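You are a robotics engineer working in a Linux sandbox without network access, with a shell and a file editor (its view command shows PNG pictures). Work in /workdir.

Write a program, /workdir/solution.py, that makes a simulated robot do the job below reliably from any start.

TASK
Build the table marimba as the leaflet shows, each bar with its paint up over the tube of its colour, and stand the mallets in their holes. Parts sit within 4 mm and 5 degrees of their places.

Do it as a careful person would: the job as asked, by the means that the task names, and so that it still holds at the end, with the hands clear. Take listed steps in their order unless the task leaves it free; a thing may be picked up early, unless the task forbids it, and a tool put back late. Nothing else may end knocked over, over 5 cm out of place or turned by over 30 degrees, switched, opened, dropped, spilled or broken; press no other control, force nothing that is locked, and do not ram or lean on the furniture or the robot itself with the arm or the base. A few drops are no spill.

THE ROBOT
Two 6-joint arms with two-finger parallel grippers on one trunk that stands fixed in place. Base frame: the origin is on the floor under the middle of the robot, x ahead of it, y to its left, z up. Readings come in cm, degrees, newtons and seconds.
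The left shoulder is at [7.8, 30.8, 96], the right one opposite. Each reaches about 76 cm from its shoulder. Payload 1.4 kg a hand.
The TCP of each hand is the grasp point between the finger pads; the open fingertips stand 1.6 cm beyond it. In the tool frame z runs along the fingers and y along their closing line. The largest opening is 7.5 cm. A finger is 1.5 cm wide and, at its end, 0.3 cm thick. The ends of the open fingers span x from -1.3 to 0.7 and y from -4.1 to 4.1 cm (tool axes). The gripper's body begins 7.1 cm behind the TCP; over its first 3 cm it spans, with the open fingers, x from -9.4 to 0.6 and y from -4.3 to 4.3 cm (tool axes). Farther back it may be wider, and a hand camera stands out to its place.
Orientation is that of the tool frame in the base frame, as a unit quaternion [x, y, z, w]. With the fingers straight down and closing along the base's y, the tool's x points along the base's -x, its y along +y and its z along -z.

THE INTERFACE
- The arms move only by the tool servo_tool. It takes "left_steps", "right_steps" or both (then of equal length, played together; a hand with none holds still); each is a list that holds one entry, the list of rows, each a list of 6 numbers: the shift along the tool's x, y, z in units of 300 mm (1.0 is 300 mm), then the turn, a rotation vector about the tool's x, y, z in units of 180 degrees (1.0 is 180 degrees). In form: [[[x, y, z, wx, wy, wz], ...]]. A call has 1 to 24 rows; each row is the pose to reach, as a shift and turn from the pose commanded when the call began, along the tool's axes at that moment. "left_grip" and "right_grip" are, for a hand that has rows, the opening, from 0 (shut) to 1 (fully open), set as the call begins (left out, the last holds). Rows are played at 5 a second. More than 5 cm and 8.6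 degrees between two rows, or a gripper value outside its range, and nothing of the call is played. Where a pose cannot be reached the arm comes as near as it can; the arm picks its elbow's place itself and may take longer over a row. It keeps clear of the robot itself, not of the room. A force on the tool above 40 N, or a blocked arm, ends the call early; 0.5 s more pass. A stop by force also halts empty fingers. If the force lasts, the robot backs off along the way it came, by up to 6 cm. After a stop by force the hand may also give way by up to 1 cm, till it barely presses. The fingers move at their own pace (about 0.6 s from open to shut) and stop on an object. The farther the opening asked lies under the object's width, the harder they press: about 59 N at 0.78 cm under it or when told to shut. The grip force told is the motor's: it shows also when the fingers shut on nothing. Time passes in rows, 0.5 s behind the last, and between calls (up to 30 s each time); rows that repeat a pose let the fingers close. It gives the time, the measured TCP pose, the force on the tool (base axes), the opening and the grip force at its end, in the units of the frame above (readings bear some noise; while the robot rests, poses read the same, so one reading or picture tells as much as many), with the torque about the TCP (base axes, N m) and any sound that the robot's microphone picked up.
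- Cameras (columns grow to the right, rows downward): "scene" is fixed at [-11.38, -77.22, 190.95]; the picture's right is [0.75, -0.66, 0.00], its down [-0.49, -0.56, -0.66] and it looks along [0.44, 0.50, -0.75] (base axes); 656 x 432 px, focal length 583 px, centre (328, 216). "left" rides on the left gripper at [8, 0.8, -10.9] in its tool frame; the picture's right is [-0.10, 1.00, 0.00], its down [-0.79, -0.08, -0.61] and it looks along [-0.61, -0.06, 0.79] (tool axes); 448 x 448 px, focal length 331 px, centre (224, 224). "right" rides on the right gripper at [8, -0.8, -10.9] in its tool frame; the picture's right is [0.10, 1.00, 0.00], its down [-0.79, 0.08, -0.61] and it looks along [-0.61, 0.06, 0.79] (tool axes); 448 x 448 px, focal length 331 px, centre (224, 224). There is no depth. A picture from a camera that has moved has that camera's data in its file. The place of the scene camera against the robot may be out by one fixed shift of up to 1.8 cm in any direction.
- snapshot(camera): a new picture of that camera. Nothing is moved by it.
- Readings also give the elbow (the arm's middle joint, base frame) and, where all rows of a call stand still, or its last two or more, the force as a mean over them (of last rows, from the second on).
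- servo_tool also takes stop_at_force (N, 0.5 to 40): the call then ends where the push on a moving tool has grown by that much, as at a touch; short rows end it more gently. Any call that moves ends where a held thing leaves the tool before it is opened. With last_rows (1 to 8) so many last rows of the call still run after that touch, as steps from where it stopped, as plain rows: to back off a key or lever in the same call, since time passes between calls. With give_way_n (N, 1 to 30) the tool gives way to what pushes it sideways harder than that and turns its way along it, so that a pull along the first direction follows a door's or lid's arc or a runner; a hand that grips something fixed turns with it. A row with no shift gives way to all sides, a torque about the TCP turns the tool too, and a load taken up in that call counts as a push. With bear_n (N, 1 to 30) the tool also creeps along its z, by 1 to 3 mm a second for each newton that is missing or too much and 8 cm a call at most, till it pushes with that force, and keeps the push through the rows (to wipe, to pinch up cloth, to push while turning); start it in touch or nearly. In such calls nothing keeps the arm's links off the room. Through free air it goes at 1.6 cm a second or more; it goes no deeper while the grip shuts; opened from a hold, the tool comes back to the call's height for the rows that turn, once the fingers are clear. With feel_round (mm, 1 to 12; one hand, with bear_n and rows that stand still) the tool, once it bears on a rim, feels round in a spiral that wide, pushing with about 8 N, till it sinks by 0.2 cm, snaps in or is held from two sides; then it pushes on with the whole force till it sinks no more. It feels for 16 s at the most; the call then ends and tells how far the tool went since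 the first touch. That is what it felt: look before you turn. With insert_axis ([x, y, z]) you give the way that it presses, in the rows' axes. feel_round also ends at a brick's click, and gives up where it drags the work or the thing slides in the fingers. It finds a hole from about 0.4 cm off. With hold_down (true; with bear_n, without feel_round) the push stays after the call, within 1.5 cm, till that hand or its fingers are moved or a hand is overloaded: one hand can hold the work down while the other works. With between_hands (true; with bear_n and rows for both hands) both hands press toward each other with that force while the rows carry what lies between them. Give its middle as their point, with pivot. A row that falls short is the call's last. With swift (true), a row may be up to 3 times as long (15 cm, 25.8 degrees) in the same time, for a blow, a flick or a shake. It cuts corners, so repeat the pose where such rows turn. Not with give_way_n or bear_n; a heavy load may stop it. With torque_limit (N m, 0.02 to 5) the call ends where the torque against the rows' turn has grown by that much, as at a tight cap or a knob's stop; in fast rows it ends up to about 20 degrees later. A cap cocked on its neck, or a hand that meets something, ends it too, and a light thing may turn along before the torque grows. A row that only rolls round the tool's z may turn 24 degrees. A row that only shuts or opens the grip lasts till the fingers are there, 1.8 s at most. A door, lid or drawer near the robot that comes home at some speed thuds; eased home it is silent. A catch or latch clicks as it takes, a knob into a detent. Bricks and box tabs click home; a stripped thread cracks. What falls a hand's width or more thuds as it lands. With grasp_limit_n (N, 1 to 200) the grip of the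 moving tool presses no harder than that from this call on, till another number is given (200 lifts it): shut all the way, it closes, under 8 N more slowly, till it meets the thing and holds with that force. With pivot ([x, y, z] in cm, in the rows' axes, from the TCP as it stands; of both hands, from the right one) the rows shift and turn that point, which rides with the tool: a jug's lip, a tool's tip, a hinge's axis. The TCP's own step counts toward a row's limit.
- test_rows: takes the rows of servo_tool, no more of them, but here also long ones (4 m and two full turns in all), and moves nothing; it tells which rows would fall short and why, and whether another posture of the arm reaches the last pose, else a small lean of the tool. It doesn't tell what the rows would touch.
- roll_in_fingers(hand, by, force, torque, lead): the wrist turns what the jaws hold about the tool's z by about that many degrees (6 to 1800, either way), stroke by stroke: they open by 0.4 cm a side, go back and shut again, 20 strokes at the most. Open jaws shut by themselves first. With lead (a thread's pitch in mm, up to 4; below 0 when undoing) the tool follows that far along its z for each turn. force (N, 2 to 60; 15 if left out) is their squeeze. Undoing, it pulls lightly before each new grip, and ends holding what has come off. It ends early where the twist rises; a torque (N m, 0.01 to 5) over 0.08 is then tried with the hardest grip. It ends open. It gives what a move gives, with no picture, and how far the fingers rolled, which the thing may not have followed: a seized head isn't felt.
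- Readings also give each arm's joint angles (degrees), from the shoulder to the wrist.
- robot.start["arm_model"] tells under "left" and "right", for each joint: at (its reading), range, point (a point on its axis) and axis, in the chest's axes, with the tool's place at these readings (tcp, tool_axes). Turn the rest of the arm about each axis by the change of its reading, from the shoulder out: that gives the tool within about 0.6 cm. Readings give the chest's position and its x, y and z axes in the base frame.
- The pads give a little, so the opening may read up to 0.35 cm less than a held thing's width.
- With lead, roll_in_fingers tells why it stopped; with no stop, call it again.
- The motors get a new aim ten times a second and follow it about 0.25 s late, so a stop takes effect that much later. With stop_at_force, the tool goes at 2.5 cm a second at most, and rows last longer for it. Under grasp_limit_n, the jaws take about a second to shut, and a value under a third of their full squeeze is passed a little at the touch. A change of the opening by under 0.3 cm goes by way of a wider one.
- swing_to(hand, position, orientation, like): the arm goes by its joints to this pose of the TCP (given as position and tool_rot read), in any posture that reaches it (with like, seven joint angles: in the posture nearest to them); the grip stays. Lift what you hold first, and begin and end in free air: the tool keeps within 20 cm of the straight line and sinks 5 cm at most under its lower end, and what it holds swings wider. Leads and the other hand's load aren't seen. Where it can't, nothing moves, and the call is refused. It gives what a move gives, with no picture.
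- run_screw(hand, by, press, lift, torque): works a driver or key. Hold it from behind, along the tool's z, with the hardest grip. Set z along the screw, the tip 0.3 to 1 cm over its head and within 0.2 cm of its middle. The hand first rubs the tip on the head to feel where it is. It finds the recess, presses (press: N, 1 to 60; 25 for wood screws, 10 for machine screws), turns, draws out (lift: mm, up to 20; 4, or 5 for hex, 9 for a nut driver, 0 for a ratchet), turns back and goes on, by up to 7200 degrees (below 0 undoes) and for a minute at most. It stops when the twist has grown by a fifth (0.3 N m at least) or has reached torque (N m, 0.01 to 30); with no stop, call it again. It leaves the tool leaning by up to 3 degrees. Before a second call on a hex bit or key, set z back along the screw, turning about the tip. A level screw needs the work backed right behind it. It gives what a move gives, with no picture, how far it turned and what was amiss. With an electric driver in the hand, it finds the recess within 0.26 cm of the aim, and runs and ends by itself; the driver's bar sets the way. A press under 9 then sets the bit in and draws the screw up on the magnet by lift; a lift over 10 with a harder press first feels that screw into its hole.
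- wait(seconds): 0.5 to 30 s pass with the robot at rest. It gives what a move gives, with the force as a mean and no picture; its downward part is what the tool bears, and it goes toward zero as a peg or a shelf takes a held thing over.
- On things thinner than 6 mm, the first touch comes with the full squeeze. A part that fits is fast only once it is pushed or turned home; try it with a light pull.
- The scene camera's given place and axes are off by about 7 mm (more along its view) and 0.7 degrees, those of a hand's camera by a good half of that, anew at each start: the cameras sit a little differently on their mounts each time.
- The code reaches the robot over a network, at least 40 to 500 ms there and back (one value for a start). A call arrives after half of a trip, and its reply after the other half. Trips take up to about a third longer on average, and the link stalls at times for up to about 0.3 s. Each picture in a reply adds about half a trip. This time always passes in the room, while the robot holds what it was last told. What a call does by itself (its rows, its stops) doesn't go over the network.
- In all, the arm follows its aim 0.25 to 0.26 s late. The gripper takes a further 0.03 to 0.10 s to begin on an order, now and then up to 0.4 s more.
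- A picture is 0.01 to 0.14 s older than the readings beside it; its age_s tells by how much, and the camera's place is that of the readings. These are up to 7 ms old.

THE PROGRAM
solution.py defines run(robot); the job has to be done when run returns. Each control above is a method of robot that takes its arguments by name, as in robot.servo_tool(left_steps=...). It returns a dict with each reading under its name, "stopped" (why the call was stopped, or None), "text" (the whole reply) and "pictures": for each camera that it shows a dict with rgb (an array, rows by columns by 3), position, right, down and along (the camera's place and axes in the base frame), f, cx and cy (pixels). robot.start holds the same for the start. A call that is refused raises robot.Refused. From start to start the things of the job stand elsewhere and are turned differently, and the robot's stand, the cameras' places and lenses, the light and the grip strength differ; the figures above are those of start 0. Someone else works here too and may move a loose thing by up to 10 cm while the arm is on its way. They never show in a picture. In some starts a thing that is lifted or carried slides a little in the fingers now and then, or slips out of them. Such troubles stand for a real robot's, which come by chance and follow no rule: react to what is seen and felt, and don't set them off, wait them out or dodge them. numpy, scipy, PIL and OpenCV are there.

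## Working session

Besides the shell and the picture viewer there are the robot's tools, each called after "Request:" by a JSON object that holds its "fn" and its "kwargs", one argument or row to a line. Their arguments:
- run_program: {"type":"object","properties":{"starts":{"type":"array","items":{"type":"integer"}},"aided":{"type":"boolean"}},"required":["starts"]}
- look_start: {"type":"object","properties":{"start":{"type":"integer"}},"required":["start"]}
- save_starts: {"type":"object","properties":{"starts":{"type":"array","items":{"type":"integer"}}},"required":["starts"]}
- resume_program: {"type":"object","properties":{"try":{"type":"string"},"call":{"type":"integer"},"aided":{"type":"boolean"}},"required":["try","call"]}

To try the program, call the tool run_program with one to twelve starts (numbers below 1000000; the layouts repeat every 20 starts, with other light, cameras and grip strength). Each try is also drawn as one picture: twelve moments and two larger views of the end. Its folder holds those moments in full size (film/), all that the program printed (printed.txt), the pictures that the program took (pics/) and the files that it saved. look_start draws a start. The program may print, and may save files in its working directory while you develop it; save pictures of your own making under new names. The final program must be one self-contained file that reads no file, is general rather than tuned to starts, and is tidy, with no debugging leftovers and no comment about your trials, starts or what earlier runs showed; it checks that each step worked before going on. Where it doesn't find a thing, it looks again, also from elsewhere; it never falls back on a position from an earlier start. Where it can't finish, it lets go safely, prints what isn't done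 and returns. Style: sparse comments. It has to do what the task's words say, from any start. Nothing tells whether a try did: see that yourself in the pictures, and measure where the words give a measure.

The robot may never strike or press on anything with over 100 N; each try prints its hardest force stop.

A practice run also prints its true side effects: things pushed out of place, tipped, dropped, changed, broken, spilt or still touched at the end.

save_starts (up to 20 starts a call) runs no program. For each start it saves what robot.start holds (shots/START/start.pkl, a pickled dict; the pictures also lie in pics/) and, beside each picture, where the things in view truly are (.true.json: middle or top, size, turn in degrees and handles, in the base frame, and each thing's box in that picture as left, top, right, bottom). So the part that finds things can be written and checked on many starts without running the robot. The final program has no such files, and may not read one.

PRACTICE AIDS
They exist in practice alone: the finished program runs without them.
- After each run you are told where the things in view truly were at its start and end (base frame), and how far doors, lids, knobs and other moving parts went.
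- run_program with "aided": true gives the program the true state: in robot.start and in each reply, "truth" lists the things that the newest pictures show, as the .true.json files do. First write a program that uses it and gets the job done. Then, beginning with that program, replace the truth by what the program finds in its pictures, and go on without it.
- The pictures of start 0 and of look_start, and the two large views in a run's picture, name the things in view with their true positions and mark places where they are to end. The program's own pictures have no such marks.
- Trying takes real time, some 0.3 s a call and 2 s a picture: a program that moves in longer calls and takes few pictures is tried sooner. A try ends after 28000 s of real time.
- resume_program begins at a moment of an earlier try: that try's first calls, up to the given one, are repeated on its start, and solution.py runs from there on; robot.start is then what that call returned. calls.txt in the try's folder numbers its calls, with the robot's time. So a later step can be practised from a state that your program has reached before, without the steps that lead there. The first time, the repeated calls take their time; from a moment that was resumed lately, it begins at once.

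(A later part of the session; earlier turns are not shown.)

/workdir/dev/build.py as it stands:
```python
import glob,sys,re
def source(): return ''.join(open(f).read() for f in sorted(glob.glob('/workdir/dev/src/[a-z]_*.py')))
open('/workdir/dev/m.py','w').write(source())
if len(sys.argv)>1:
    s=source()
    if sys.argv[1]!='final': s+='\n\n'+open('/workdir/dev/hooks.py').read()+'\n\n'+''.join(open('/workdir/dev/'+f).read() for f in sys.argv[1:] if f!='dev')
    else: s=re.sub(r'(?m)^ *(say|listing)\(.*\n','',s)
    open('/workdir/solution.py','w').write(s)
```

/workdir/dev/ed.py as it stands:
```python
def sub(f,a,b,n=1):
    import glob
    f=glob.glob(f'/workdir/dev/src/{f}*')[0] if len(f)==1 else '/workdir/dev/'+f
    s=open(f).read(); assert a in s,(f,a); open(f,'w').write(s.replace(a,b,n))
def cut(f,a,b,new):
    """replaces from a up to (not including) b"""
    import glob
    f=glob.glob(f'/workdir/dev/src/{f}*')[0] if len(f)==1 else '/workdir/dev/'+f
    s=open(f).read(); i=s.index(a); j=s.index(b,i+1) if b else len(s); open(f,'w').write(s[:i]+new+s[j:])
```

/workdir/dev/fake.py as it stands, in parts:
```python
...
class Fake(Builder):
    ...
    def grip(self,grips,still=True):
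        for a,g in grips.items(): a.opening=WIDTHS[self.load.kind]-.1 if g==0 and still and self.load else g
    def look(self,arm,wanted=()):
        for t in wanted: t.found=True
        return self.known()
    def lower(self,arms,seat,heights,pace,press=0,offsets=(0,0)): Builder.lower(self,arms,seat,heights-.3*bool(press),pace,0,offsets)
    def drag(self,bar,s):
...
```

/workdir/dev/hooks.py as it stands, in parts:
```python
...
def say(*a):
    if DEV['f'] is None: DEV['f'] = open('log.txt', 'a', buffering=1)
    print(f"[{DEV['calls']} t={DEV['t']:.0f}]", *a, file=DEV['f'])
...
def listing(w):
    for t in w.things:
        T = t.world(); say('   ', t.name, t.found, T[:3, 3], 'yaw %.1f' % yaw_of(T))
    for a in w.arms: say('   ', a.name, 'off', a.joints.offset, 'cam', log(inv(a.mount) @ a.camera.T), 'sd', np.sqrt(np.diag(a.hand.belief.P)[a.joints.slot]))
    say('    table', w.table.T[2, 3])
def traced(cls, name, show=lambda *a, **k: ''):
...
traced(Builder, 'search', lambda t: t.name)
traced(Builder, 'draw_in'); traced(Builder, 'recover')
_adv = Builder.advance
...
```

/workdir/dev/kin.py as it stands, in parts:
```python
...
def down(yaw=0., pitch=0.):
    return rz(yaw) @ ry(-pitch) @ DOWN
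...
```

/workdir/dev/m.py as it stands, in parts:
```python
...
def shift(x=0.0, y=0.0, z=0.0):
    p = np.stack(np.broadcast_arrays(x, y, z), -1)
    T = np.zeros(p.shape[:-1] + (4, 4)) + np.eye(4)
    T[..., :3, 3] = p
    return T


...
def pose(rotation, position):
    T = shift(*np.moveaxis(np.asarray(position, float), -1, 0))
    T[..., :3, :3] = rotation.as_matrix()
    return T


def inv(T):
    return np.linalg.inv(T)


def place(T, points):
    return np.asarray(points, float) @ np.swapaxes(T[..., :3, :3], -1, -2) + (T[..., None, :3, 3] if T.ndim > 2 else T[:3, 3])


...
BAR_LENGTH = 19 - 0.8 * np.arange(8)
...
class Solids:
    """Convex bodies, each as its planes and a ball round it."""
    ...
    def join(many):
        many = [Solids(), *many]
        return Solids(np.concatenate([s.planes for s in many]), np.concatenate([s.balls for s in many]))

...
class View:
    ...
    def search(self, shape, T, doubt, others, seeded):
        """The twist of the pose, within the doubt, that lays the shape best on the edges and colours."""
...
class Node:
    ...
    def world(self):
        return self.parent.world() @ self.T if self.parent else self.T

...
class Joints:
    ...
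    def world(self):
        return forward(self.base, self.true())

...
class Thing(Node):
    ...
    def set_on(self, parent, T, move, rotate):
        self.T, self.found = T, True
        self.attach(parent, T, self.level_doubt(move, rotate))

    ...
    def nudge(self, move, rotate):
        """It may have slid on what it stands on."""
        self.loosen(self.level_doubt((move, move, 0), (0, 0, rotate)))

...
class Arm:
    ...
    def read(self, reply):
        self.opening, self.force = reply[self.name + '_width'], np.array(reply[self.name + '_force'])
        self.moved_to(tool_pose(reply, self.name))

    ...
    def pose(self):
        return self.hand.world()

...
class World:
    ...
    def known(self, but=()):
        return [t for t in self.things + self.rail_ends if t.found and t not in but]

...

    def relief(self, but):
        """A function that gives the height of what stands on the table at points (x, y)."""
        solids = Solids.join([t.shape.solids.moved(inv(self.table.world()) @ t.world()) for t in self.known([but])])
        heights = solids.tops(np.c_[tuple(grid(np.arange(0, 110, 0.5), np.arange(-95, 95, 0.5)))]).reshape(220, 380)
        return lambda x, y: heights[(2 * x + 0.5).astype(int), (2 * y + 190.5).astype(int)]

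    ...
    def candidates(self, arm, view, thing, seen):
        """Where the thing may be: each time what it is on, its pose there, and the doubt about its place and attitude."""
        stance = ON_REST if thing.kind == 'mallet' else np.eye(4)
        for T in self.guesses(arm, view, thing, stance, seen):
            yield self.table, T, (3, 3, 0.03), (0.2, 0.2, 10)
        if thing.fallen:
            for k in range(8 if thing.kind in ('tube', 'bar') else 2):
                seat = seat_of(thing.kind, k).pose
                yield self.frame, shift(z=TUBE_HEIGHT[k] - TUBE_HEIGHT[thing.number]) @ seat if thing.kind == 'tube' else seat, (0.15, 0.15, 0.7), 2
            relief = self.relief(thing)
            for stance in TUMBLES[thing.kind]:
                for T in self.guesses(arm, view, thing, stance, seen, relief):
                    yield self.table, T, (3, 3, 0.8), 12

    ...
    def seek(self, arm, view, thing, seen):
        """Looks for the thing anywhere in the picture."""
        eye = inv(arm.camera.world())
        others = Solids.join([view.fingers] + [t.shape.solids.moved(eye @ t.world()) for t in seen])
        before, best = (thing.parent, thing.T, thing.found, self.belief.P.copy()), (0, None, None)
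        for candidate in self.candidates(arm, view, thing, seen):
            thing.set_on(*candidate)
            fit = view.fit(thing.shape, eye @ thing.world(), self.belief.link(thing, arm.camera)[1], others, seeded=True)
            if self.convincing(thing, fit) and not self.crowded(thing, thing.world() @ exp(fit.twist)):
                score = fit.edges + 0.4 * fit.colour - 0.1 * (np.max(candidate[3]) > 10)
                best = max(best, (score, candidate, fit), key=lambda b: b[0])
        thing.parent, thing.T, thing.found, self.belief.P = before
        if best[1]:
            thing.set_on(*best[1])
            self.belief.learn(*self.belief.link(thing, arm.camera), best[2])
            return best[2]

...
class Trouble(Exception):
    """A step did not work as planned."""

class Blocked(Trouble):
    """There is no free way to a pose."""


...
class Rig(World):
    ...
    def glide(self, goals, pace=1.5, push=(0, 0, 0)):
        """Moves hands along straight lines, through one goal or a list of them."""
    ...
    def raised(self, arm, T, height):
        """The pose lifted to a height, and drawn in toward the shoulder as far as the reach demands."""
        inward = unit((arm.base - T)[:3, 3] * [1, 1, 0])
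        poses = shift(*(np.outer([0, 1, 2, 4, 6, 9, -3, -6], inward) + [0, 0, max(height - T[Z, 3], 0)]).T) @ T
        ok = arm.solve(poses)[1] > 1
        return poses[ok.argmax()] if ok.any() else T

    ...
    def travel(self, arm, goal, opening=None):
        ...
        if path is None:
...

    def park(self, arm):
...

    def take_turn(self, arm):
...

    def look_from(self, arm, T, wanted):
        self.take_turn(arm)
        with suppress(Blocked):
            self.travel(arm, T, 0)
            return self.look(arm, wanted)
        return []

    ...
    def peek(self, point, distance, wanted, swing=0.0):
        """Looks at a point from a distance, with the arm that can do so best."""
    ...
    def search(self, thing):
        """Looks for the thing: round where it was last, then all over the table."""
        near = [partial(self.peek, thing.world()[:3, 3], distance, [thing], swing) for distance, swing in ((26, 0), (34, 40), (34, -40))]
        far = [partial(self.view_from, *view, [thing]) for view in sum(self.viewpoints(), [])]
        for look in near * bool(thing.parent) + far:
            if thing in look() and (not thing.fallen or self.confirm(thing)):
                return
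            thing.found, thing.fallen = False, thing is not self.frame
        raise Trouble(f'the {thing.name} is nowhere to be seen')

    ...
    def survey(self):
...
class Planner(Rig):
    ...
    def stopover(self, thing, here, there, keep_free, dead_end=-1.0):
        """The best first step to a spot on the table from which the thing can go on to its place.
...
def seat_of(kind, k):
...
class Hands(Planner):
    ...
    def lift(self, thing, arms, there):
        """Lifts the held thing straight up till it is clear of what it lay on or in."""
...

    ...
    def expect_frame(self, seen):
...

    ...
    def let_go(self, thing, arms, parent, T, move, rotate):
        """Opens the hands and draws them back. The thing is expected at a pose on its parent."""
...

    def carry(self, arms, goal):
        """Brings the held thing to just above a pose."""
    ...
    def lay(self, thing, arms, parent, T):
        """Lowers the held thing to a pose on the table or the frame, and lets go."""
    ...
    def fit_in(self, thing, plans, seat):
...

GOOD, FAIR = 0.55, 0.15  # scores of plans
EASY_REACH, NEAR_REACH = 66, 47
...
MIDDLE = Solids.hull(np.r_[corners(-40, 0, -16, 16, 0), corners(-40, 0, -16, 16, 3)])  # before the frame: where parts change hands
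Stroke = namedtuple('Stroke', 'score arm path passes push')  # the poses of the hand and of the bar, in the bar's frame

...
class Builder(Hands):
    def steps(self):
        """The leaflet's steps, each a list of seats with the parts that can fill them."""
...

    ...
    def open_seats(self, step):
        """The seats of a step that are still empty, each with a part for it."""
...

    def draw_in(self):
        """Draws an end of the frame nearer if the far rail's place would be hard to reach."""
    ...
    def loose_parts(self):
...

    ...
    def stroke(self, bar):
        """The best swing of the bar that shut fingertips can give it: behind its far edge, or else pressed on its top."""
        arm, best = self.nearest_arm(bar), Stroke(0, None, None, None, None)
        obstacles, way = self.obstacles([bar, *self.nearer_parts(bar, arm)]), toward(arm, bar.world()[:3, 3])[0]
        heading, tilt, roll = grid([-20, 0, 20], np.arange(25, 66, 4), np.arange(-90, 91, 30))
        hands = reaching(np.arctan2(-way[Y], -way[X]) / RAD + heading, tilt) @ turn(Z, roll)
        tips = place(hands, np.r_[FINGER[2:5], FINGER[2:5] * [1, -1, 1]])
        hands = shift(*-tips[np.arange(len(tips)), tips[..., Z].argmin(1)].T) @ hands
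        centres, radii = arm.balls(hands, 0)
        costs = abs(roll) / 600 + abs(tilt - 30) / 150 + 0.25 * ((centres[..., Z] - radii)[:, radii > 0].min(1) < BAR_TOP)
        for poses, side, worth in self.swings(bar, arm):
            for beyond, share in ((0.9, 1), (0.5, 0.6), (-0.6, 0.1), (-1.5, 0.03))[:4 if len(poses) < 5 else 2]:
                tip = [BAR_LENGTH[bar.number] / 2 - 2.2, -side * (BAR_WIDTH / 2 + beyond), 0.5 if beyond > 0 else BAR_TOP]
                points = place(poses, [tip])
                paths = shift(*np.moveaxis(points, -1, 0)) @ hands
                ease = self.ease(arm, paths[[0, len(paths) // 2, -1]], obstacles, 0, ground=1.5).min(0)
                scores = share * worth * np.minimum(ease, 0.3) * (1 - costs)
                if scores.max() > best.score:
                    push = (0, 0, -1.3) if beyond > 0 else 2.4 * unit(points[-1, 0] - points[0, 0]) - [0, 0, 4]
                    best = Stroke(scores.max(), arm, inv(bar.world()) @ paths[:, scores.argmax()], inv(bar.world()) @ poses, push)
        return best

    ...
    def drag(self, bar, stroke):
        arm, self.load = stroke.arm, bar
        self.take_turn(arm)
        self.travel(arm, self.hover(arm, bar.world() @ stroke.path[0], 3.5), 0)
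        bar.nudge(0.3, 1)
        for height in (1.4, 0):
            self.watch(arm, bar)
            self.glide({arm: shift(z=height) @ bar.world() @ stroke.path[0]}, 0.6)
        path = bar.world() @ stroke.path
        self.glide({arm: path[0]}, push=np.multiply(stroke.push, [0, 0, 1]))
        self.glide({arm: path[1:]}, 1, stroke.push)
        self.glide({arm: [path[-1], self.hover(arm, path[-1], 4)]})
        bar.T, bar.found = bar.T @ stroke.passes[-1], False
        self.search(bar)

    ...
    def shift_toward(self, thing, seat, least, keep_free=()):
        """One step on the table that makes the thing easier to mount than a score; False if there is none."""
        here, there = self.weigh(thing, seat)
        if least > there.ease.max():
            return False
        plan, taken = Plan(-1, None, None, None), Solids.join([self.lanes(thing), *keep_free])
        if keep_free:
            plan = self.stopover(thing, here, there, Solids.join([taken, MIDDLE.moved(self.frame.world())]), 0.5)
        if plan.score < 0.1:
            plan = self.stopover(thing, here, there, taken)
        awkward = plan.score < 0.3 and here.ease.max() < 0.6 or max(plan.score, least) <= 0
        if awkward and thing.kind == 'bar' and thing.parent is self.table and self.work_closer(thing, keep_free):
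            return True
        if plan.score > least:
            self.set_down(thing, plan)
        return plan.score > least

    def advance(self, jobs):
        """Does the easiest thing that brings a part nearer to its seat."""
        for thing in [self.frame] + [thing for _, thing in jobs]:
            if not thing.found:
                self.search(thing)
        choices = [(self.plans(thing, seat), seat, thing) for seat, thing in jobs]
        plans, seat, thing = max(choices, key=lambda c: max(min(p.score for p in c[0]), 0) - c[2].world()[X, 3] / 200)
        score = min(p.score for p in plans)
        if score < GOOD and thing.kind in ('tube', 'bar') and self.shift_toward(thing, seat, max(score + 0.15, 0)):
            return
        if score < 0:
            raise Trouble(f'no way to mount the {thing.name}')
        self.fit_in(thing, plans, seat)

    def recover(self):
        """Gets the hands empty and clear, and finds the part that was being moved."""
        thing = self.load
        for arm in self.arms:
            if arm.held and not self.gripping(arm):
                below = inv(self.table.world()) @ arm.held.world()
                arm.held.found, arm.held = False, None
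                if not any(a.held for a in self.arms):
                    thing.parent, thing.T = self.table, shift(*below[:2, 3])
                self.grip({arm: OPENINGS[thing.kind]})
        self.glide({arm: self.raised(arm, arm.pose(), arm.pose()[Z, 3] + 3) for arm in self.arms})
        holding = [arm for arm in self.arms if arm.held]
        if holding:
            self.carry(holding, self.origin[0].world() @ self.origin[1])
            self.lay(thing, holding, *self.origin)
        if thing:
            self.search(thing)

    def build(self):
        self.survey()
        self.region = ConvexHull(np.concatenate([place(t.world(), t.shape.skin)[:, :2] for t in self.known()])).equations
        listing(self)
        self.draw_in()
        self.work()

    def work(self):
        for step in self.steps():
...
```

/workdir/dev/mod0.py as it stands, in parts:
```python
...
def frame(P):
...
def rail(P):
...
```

```bash
cd /workdir/dev; python -c "import ast;ast.parse(open('m.py').read());print('parses')"; diff <(cat bak/src_020/i_job.py) src/i_job.py && echo "i_job unchanged"; sed -n '/^class Hands/,$p' src/h_hands.py
```

```text
parses
i_job unchanged
class Hands(Planner):
    def hover(self, arm, T, height):
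        """The pose raised by the height, or by as much of it as the arm can reach."""
        poses = shift(z=np.linspace(height, 0, 9)) @ T
        return poses[(arm.solve(poses)[1] > 1).argmax()]

    def watch(self, arm, thing):
        """Looks, and makes sure that the thing is about where it was."""
        before = thing.world()
        if thing not in self.look(arm, [] if arm.held else [thing]):
            raise Trouble(f'the {thing.name} is not in sight')
        if gap_between(before, thing.world())[0] > 1.5:
            raise Trouble(f'the {thing.name} has moved')

    def inspect(self, arms):
        """Makes sure that the hands still hold their things, and measures how. Returns all that the hands' cameras saw."""
        return sum((self.inspect_hand(arm, arm.held, arm.held.match) for arm in arms), [])

    def inspect_hand(self, arm, held, match):
        if abs(arm.opening - WIDTHS[held.kind] + 0.1) > 0.12 + 0.1 * WIDTHS[held.kind]:
            raise Trouble(f'the {held.name} is not between the fingers')
        held.slide((0.04, 0.01, 0.04), 0.7 if held.kind == 'rail' else (0.15, 0.7, 0.15))
        for scale, least in ((0, match - 0.15), (1, 0), (2.5, 0)):
            held.slide(scale * np.array([0.3, 0.03, 0.3]), scale * np.array([1, 4, 1]))
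            seen = self.look(arm)
            if held in seen and held.match > least:
                return seen
            say('  RELOOK', held.name, match, held.match)
        raise Trouble(f'the {held.name} is not in sight')

    def lift(self, thing, arms, there):
        """Lifts the held thing straight up till it is clear of what it lay on or in."""
        heights = np.arange(2, 9)
        points = place(shift(z=heights) @ there, thing.shape.outline(np.array([99.0, 0, 0]))[0])
        height = heights[(self.obstacles(self.rail_ends).distance(points, 0) > 0.6).argmax()]
        self.glide({arm: self.hover(arm, arm.pose(), height) for arm in arms}, 1)

    def take(self, thing, plans):
        self.load, self.doubted = thing, [thing]
        if len(plans) == 1:
            self.take_turn(plans[0].arm)
        for plan in plans:
            self.travel(plan.arm, self.hover(plan.arm, thing.world() @ plan.hold, 5), OPENINGS[thing.kind])
        thing.nudge(0.3, 1)
        for height, pace in ((2.2, 1.5), (0.9, 1), (0, 0.5)):
            for plan in plans:
                self.watch(plan.arm, thing)
            self.glide({plan.arm: shift(z=height) @ thing.world() @ plan.hold for plan in plans}, pace)
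        self.grip({plan.arm: 0 for plan in plans})
        there, thing.found, self.origin = thing.world(), False, (thing.parent, thing.T)
        for plan, held in zip(plans, self.rail_ends if thing.kind == 'rail' else [thing]):
            askew = log(inv(plan.arm.pose()) @ there @ plan.hold) * [1, 0, 1, thing.kind == 'rail', 1, thing.kind == 'rail']
            held.set_on(plan.arm.hand, exp(askew) @ inv(plan.hold), 0, 0)
            held.slide((0.2, 0.1, 0.2), (1.5, 3, 1.5))
            plan.arm.held, held.match = held, 0.0
        self.lift(thing, [plan.arm for plan in plans], there)
        self.inspect([plan.arm for plan in plans])

    def lower(self, arms, seat, heights, pace, press=0.0, offsets=(0, 0)):
        poses = self.frame.world() @ shift(*np.transpose(offsets), np.array(heights)) @ seat.pose
        rolls = np.array([log(inv(self.frame.world() @ seat.pose) @ arm.held.world())[3 + Y] for arm in arms])
        rolls -= rolls.mean()  # two hands cannot twist a rail
        self.glide({arm: poses @ turn(Y, roll) @ inv(arm.held.T) for arm, roll in zip(arms, rolls)}, pace, (0, 0, -press))

    def misses(self, arms, seat):
        """From where the held things' holes or tips belong to where they are, in the frame's axes."""
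        return np.concatenate([place(inv(self.frame.world()) @ a.held.world(), a.held.shape.probes) - place(seat.pose, a.held.shape.probes)
                               for a in arms])

    def line_up(self, arms, seat):
        self.frame.nudge(0.05, 0.1)
        for height in (1.0, 0.65, 0.45, 0.45):
            self.lower(arms, seat, seat.entry + height, 0.5)
            self.expect_frame(self.inspect(arms))
            say('  hover', height, self.misses(arms, seat).ravel())
            if height < 1 and norm(self.misses(arms, seat)[:, :2]).max() < 0.16:
                break

    def expect_frame(self, seen):
        if not any(self.frame in (thing, thing.parent) for thing in seen):
            self.doubted.append(self.frame)
            raise Trouble('the frame is not in sight')

    def insert(self, arms, seat):
        """Lines the part up over its seat by sight and lowers it. If it won't go in, tries beside that place."""
        for attempt, aside in enumerate([(0, 0), (0, 0), (0.35, 0), (-0.35, 0), (0, -0.3), (0, 0.3), (0.6, 0), (-0.6, 0)]):
            aim = seat._replace(pose=shift(*aside) @ seat.pose)
            self.line_up(arms, aim)
            self.lower(arms, aim, seat.entry - 0.3, 0.25)
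            for offsets in ((0, 0), np.r_[ring(0.3, 0, 6)[:, :2], [[0, 0]]]):
                self.lower(arms, aim, seat.entry - 0.3, 0.4, 1.2, offsets)
                self.inspect(arms)
                say('  DOWN' if len(offsets) == 2 else '  WIGGLE', arms[0].held.name, attempt, (self.misses(arms, seat) - [0, 0, seat.entry]).ravel(), [a.force for a in arms])
                heights = self.misses(arms, seat)[:, Z]
                if heights.max() < seat.entry - 0.45:
                    self.lower(arms, seat, min(seat.release, heights.min()), 0.6, 0.0 if seat.release else 0.8)
                    say('  DEEP', self.misses(arms, seat).ravel(), [a.force for a in arms])
                    return
        raise Trouble(f'the {arms[0].held.name} does not go in')

    def let_go(self, thing, arms, parent, T, move, rotate):
        """Opens the hands and draws them back. The thing is expected at a pose on its parent."""
        self.grip({arm: WIDTHS[thing.kind] + (0.9 if thing.kind == 'bar' else 1.3) for arm in arms})
        for arm in arms:
            arm.held.found, arm.held = False, None
        thing.set_on(parent, T, move, rotate)
        self.glide({arm: self.raised(arm, arm.pose() @ shift(z=-5 if thing.kind == 'mallet' else -2.5), arm.pose()[Z, 3] + 2.5) for arm in arms})

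    def carry(self, arms, goal):
        """Brings the held thing to just above a pose."""
        if arms[0].held.kind == 'rail':
            start, top = arms[0].held.world(), shift(z=1.5) @ goal
            low, high = sorted((start, top), key=lambda T: T[Z, 3])
            corner = shift(-1, 0, high[Z, 3] - low[Z, 3]) @ low
            way = np.concatenate([between(a, b, eased(int(gap_between(a, b)[0] / 1.5) + 1)) for a, b in ((start, corner), (corner, top))])
            fade = np.linspace(1, 0, len(way))
            self.follow({arm: arm.solve(way @ exp(np.outer(fade, log(inv(start) @ arm.held.world()))) @ inv(arm.held.T))[0] for arm in arms})
        else:
            self.travel(arms[0], self.hover(arms[0], goal @ inv(arms[0].held.T), 1.8))
        for arm in arms:
            arm.held.slide((0.15, 0.05, 0.15), (0.7, 2, 0.7))

    def lay(self, thing, arms, parent, T):
        """Lowers the held thing to a pose on the table or the frame, and lets go."""
        for height, pace in ((0.6, 1.5), (-0.1, 0.4)):
            for arm in arms:
                self.look(arm)
            self.glide({arm: shift(z=height) @ parent.world() @ T @ inv(arm.held.T) for arm in arms}, pace)
        astray = (inv(parent.world()) @ arms[0].held.world() - T)[:2, 3]
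        thing.fallen = lean_of(T) > 1 or abs(T[Z, 3]) > 0.1
        self.let_go(thing, arms, parent, shift(*astray) @ T, *((0.3, 4) if thing.fallen else ((0.3, 0.3, 0.03), (0.2, 0.2, 2))))

    def set_down(self, thing, plan):
        self.take(thing, [plan])
        self.carry([plan.arm], plan.goal)
        self.inspect([plan.arm])
        self.lay(thing, [plan.arm], self.table, inv(self.table.world()) @ plan.goal)
        self.watch(plan.arm, thing)

    def fit_in(self, thing, plans, seat):
        arms = [plan.arm for plan in plans]
        seat = seat._replace(pose=inv(self.frame.world()) @ plans[0].goal)
        self.take(thing, plans)
        self.carry(arms, self.frame.world() @ shift(z=seat.entry) @ seat.pose)
        self.expect_frame(self.inspect(arms))
        self.insert(arms, seat)
        self.frame.nudge(0.1, 0.2)
        self.let_go(thing, arms, self.frame, seat.pose, (0.08, 0.08, 0.6), (1.5, 1.5, 0.3))
        for arm in arms:
            self.watch(arm, thing)
        say('RESULT', thing.name, log(inv(seat.pose) @ thing.T))
```

```bash
cd /workdir/dev; cat > e_.py <<'E'
from ed import *
sub('f','def relief(self, but):','def relief(self, but=()):')
sub('f','for t in self.known([but])])','for t in self.known(but)])')
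sub('f','self.relief(thing)','self.relief([thing])')
sub('f','''            thing.set_on(*best[1])
''','''            thing.set_on(*best[1])
            thing.fallen &= np.ndim(best[1][3]) == 0
''')
sub('g','''class Blocked(Trouble):''','''class Lost(Trouble):
    """A thing cannot be found."""


class Blocked(Trouble):''')
sub('g',"raise Trouble(f'the {thing.name} is nowhere","raise Lost(f'the {thing.name} is nowhere")
sub('h','''        self.frame.nudge(0.1, 0.2)
        self.let_go(''','''        self.frame.nudge(0.1, 0.2)
        thing.fallen = False
        self.let_go(''')
sub('i','GOOD, FAIR = 0.55, 0.15  # scores of plans','GOOD = 0.55  # the score of a plan that needs no bettering\nPATIENCE = 40')
sub('i','''            self.take_turn(arm)
            self.travel(arm, shift(z=3.5)''','''            self.doubted = [self.frame]
            self.take_turn(arm)
            self.travel(arm, shift(z=3.5)''')
sub('i','''            for beyond, share in ((0.9, 1), (0.5, 0.6), (-0.6, 0.1), (-1.5, 0.03))[:4 if len(poses) < 5 else 2]:
                tip = [BAR_LENGTH[bar.number] / 2 - 2.2, -side''','''            for beyond, inset, share in TOUCHES[:None if len(poses) < 5 else 3]:
                tip = [BAR_LENGTH[bar.number] / 2 - inset, -side''')
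sub('i','''Stroke = namedtuple''','''# where a fingertip may work on a bar: how far beyond its far edge, how far from its end, and how well that works
TOUCHES = ((0.9, 2.2, 1), (0.5, 2.2, 0.6), (0.5, 1, 0.4), (0.5, 6, 0.3), (-0.6, 1, 0.05), (-1.5, 1, 0.02))
Stroke = namedtuple''')
sub('i','        arm, self.load = stroke.arm, bar\n','        arm, self.doubted = stroke.arm, [bar]\n')
sub('i','''        awkward = plan.score''','''        if plan.score <= 0 and thing.fallen:
            plan = self.stopover(thing, here, there, Solids(), 0.3)
        awkward = plan.score''')
sub('i',"thing.parent is self.table and self.work_closer","thing.parent is self.table and not thing.fallen and self.work_closer")
cut('i','    def advance(self',None,'''    def advance(self, jobs):
        """Does the easiest thing that brings a part nearer to its seat. Fallen parts come first, as they may lie on others."""
        self.doubted, due = [], [thing for _, thing in jobs]
        for thing in [self.frame] + due:
            if not thing.found:
                self.search(thing)
        if not any(rail.parent is self.frame for rail in self.rails):
            self.draw_in()
        for thing in self.loose_parts():
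            if thing.fallen and thing not in due and self.shift_toward(thing, seat_of(thing.kind, thing.number), 0):
                return
        choices = [(self.plans(thing, seat), seat, thing) for seat, thing in jobs]
        choices = [(min(p.score for p in plans), plans, seat, thing) for plans, seat, thing in choices]
        for score, plans, seat, thing in sorted(choices, key=lambda c: c[3].world()[X, 3] / 200 - max(c[0], 0) - 2 * c[3].fallen):
            if score < GOOD and thing.kind != 'rail' and self.shift_toward(thing, seat, max(score + 0.15, 0)):
                return
            if score > 0:
                return self.fit_in(thing, plans, seat)
        self.doubted = due[:1]
        raise Trouble(f'no way to mount the {due[0].name}')

    def under(self, arm):
        """The pose on the table at which the arm's load would rest if lowered straight down."""
        T = inv(self.table.world()) @ arm.held.world()
        x, y, z = place(T, np.r_[arm.held.shape.spots, arm.held.shape.skin]).T
        return shift(z=(self.relief([arm.held, *self.rail_ends])(x, y) - z).max()) @ T

    def recover(self):
        """Gets the hands empty and clear, and looks again for what is in doubt."""
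        thing = self.load
        for arm in self.arms:
            if arm.held and arm.opening < 0.12:
                thing.parent, thing.T, thing.fallen = self.table, self.under(arm), True
                arm.held.found, arm.held = False, None
        holding = [arm for arm in self.arms if arm.held]
        for arm in self.arms:
            if not arm.held and arm.pose()[Z, 3] < 98:
                self.grip({arm: arm.opening + 1})
                self.glide({arm: self.raised(arm, arm.pose(), arm.pose()[Z, 3] + 3)})
        if holding:
            self.lift(thing, holding, holding[0].held.world())
            self.carry(holding, self.origin[0].world() @ self.origin[1])
            self.lay(thing, holding, *self.origin)
        while self.doubted:
            self.search(self.doubted[-1])
            self.doubted.pop()

    def look_over(self):
        """Looks at the marimba from both ends. A part that is not seen in its place is looked for."""
        parts, self.doubted = self.bars + self.mallets, []
        for side in (-1, 1):
            seen = self.peek(place(self.frame.world(), [0, 12 * side, 18]), 36, [])
            parts = [thing for thing in parts if thing not in seen or thing.match < 0.5]
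        for thing in parts:
            say('UNSEEN', thing.name, thing.match)
            thing.fallen = True
            self.search(thing)

    def jobs(self):
        return next(filter(None, map(self.open_seats, self.steps())), [])

    def undone(self):
        return list(dict.fromkeys(thing for step in self.steps() for _, thing in self.open_seats(step)))

    def work(self):
        """Goes through the leaflet. After a trouble it tries again, for as long as the job gets on."""
        patience, fewest, trouble = PATIENCE, len(self.undone()), None
        while patience > 0:
            try:
                if trouble:
                    self.recover()
                    trouble = None
                if not self.jobs():
                    self.look_over()
                if not self.jobs():
                    return
                self.advance(self.jobs())
            except Trouble as new:
                trouble = new
            patience -= 20 if isinstance(trouble, Lost) else 4 if trouble else 1
            if len(self.undone()) < fewest:
                patience, fewest = PATIENCE, len(self.undone())
        raise trouble or Trouble('the job does not get on')

    def build(self):
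        self.survey()
        self.region = ConvexHull(np.concatenate([place(t.world(), t.shape.skin)[:, :2] for t in self.known()])).equations
        listing(self)
        self.work()

    def finish(self):
        """Puts down what is still held, and takes the hands clear."""
        holding = [arm for arm in self.arms if arm.held]
        if holding:
            with suppress(Trouble):
                self.lay(self.load, holding, self.table, self.under(holding[0]))
        for arm in self.arms:
            with suppress(Trouble):
                self.park(arm)


def run(robot):
    builder = Builder(robot)
    try:
        builder.build()
    except (Trouble, robot.Refused) as trouble:
        print('Stopped:', trouble)
    builder.finish()
    left = [thing.name for thing in builder.undone()]
    print('Not in place: ' + ', '.join(left) if left else 'The marimba is built.')
''')
sub('hooks.py',"traced(Builder, 'draw_in'); ","traced(Builder, 'look_over'); ")
sub('fake.py',"    def lower(self","    def expect_frame(self,seen): pass\n    def look_over(self): pass\n    def lower(self")
sub('fake.py',"        return self.known()\n","        for t in self.known(): t.match=1\n        return self.known()\n")
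E
python e_.py; python build.py; (timeout 550 python fake.py 0 9 14 > f1.txt 2>&1 &  timeout 550 python fake.py 1 2 3 > f2.txt 2>&1; wait); cut -c1-400 f1.txt f2.txt
```

```text
0 83s ok +yel.8 >pur.4 ~red +red.8 ~gre +gre.3 >whi.7 ~blu >blu.7 ~ora >ora.3 +ora.4 +whi.0 +blu.9 +tea.2 >pur.4 +pur.4 +mal.9 >mal.6 +mal.7
9 104s ok +yel.8 ~pur >pur.4 ~red +red.9 ~gre +gre.3 >whi.8 ~blu ~ora ~ora >ora.3 +ora.4 +whi.0 +blu.8 +tea.3 >pur.4 +pur.4 +mal.9 +mal.9
14 90s ok +yel.8 >pur.4 ~red +red.9 >whi.8 ~blu >blu.7 ~ora >ora.3 +ora.4 ~gre +gre.3 +whi.9 +blu.9 +tea.3 >pur.4 +pur.4 +mal.9 >mal.7 +mal.7
1 97s ok +yel.8 >pur.5 ~red +red.9 ~gre +gre.2 >tea.4 >whi.8 ~blu >blu.3 ~ora >ora.3 +ora.4 +whi.9 >blu.7 +blu.8 +tea.4 +pur.3 +mal.9 +mal.5
2 86s ok +yel.9 >pur.4 ~red +red.0 >whi.4 ~blu >blu.7 ~ora >ora.3 +ora.4 ~gre +gre.4 +whi.9 +blu.9 +tea.3 >pur.4 +pur.4 +mal.9 >mal.6 +mal.8
3 92s ok +yel.8 ~pur >pur.6 ~red +red.9 ~gre +gre.4 >whi.9 ~blu >blu.6 ~ora >ora.3 +ora.4 +whi.0 +blu.8 +pur.3 +tea.3 +mal.9 +mal.6
```

```bash
cd /workdir/dev; ls; wc -l src/*.py hooks.py; ls /workdir/runs | tail -8
```

```text
an7.py
an9.py
arm1.py
ba.py
bak
base0.py
base1.py
build.py
cal.py
e1.py
e2.py
e3.py
e_.py
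ed.py
f1.txt
f2.txt
fake.py
fit0.py
grid.py
hooks.py
kin.py
lay.py
lg.sh
m.py
mod0.py
mont.py
mv.py
off.py
par.json
pv.py
q0.py
q1.py
q2.py
q3.py
q4.py
q5.py
q6.py
r1.py
r2.py
r3.py
r4.py
r5.py
r6.py
res.sh
show.py
sm.py
src
t1.py
t2.py
t3.py
t4.py
t5.py
t6.py
t7.py
t_c.py
t_fing.py
t_fing2.py
t_geo.py
t_p.py
t_q.py
t_s.py
t_w.py
t_z.py
v1.py
vis0.py
x1.py
x2.py
x3.py
x4.py
x5.py
x6.py
x_dr.py
x_now.py
x_res.py
zoom.py
  134 src/a_geo.py
  236 src/b_shapes.py
  161 src/c_view.py
  115 src/d_belief.py
  102 src/e_arm.py
  178 src/f_world.py
  219 src/g_motion.py
  291 src/h_hands.py
  290 src/i_job.py
  107 hooks.py
 1833 total
016_start8
017_start8
018_start0
019_start0
020_start0
020_start13
020_start14
020_start9
```

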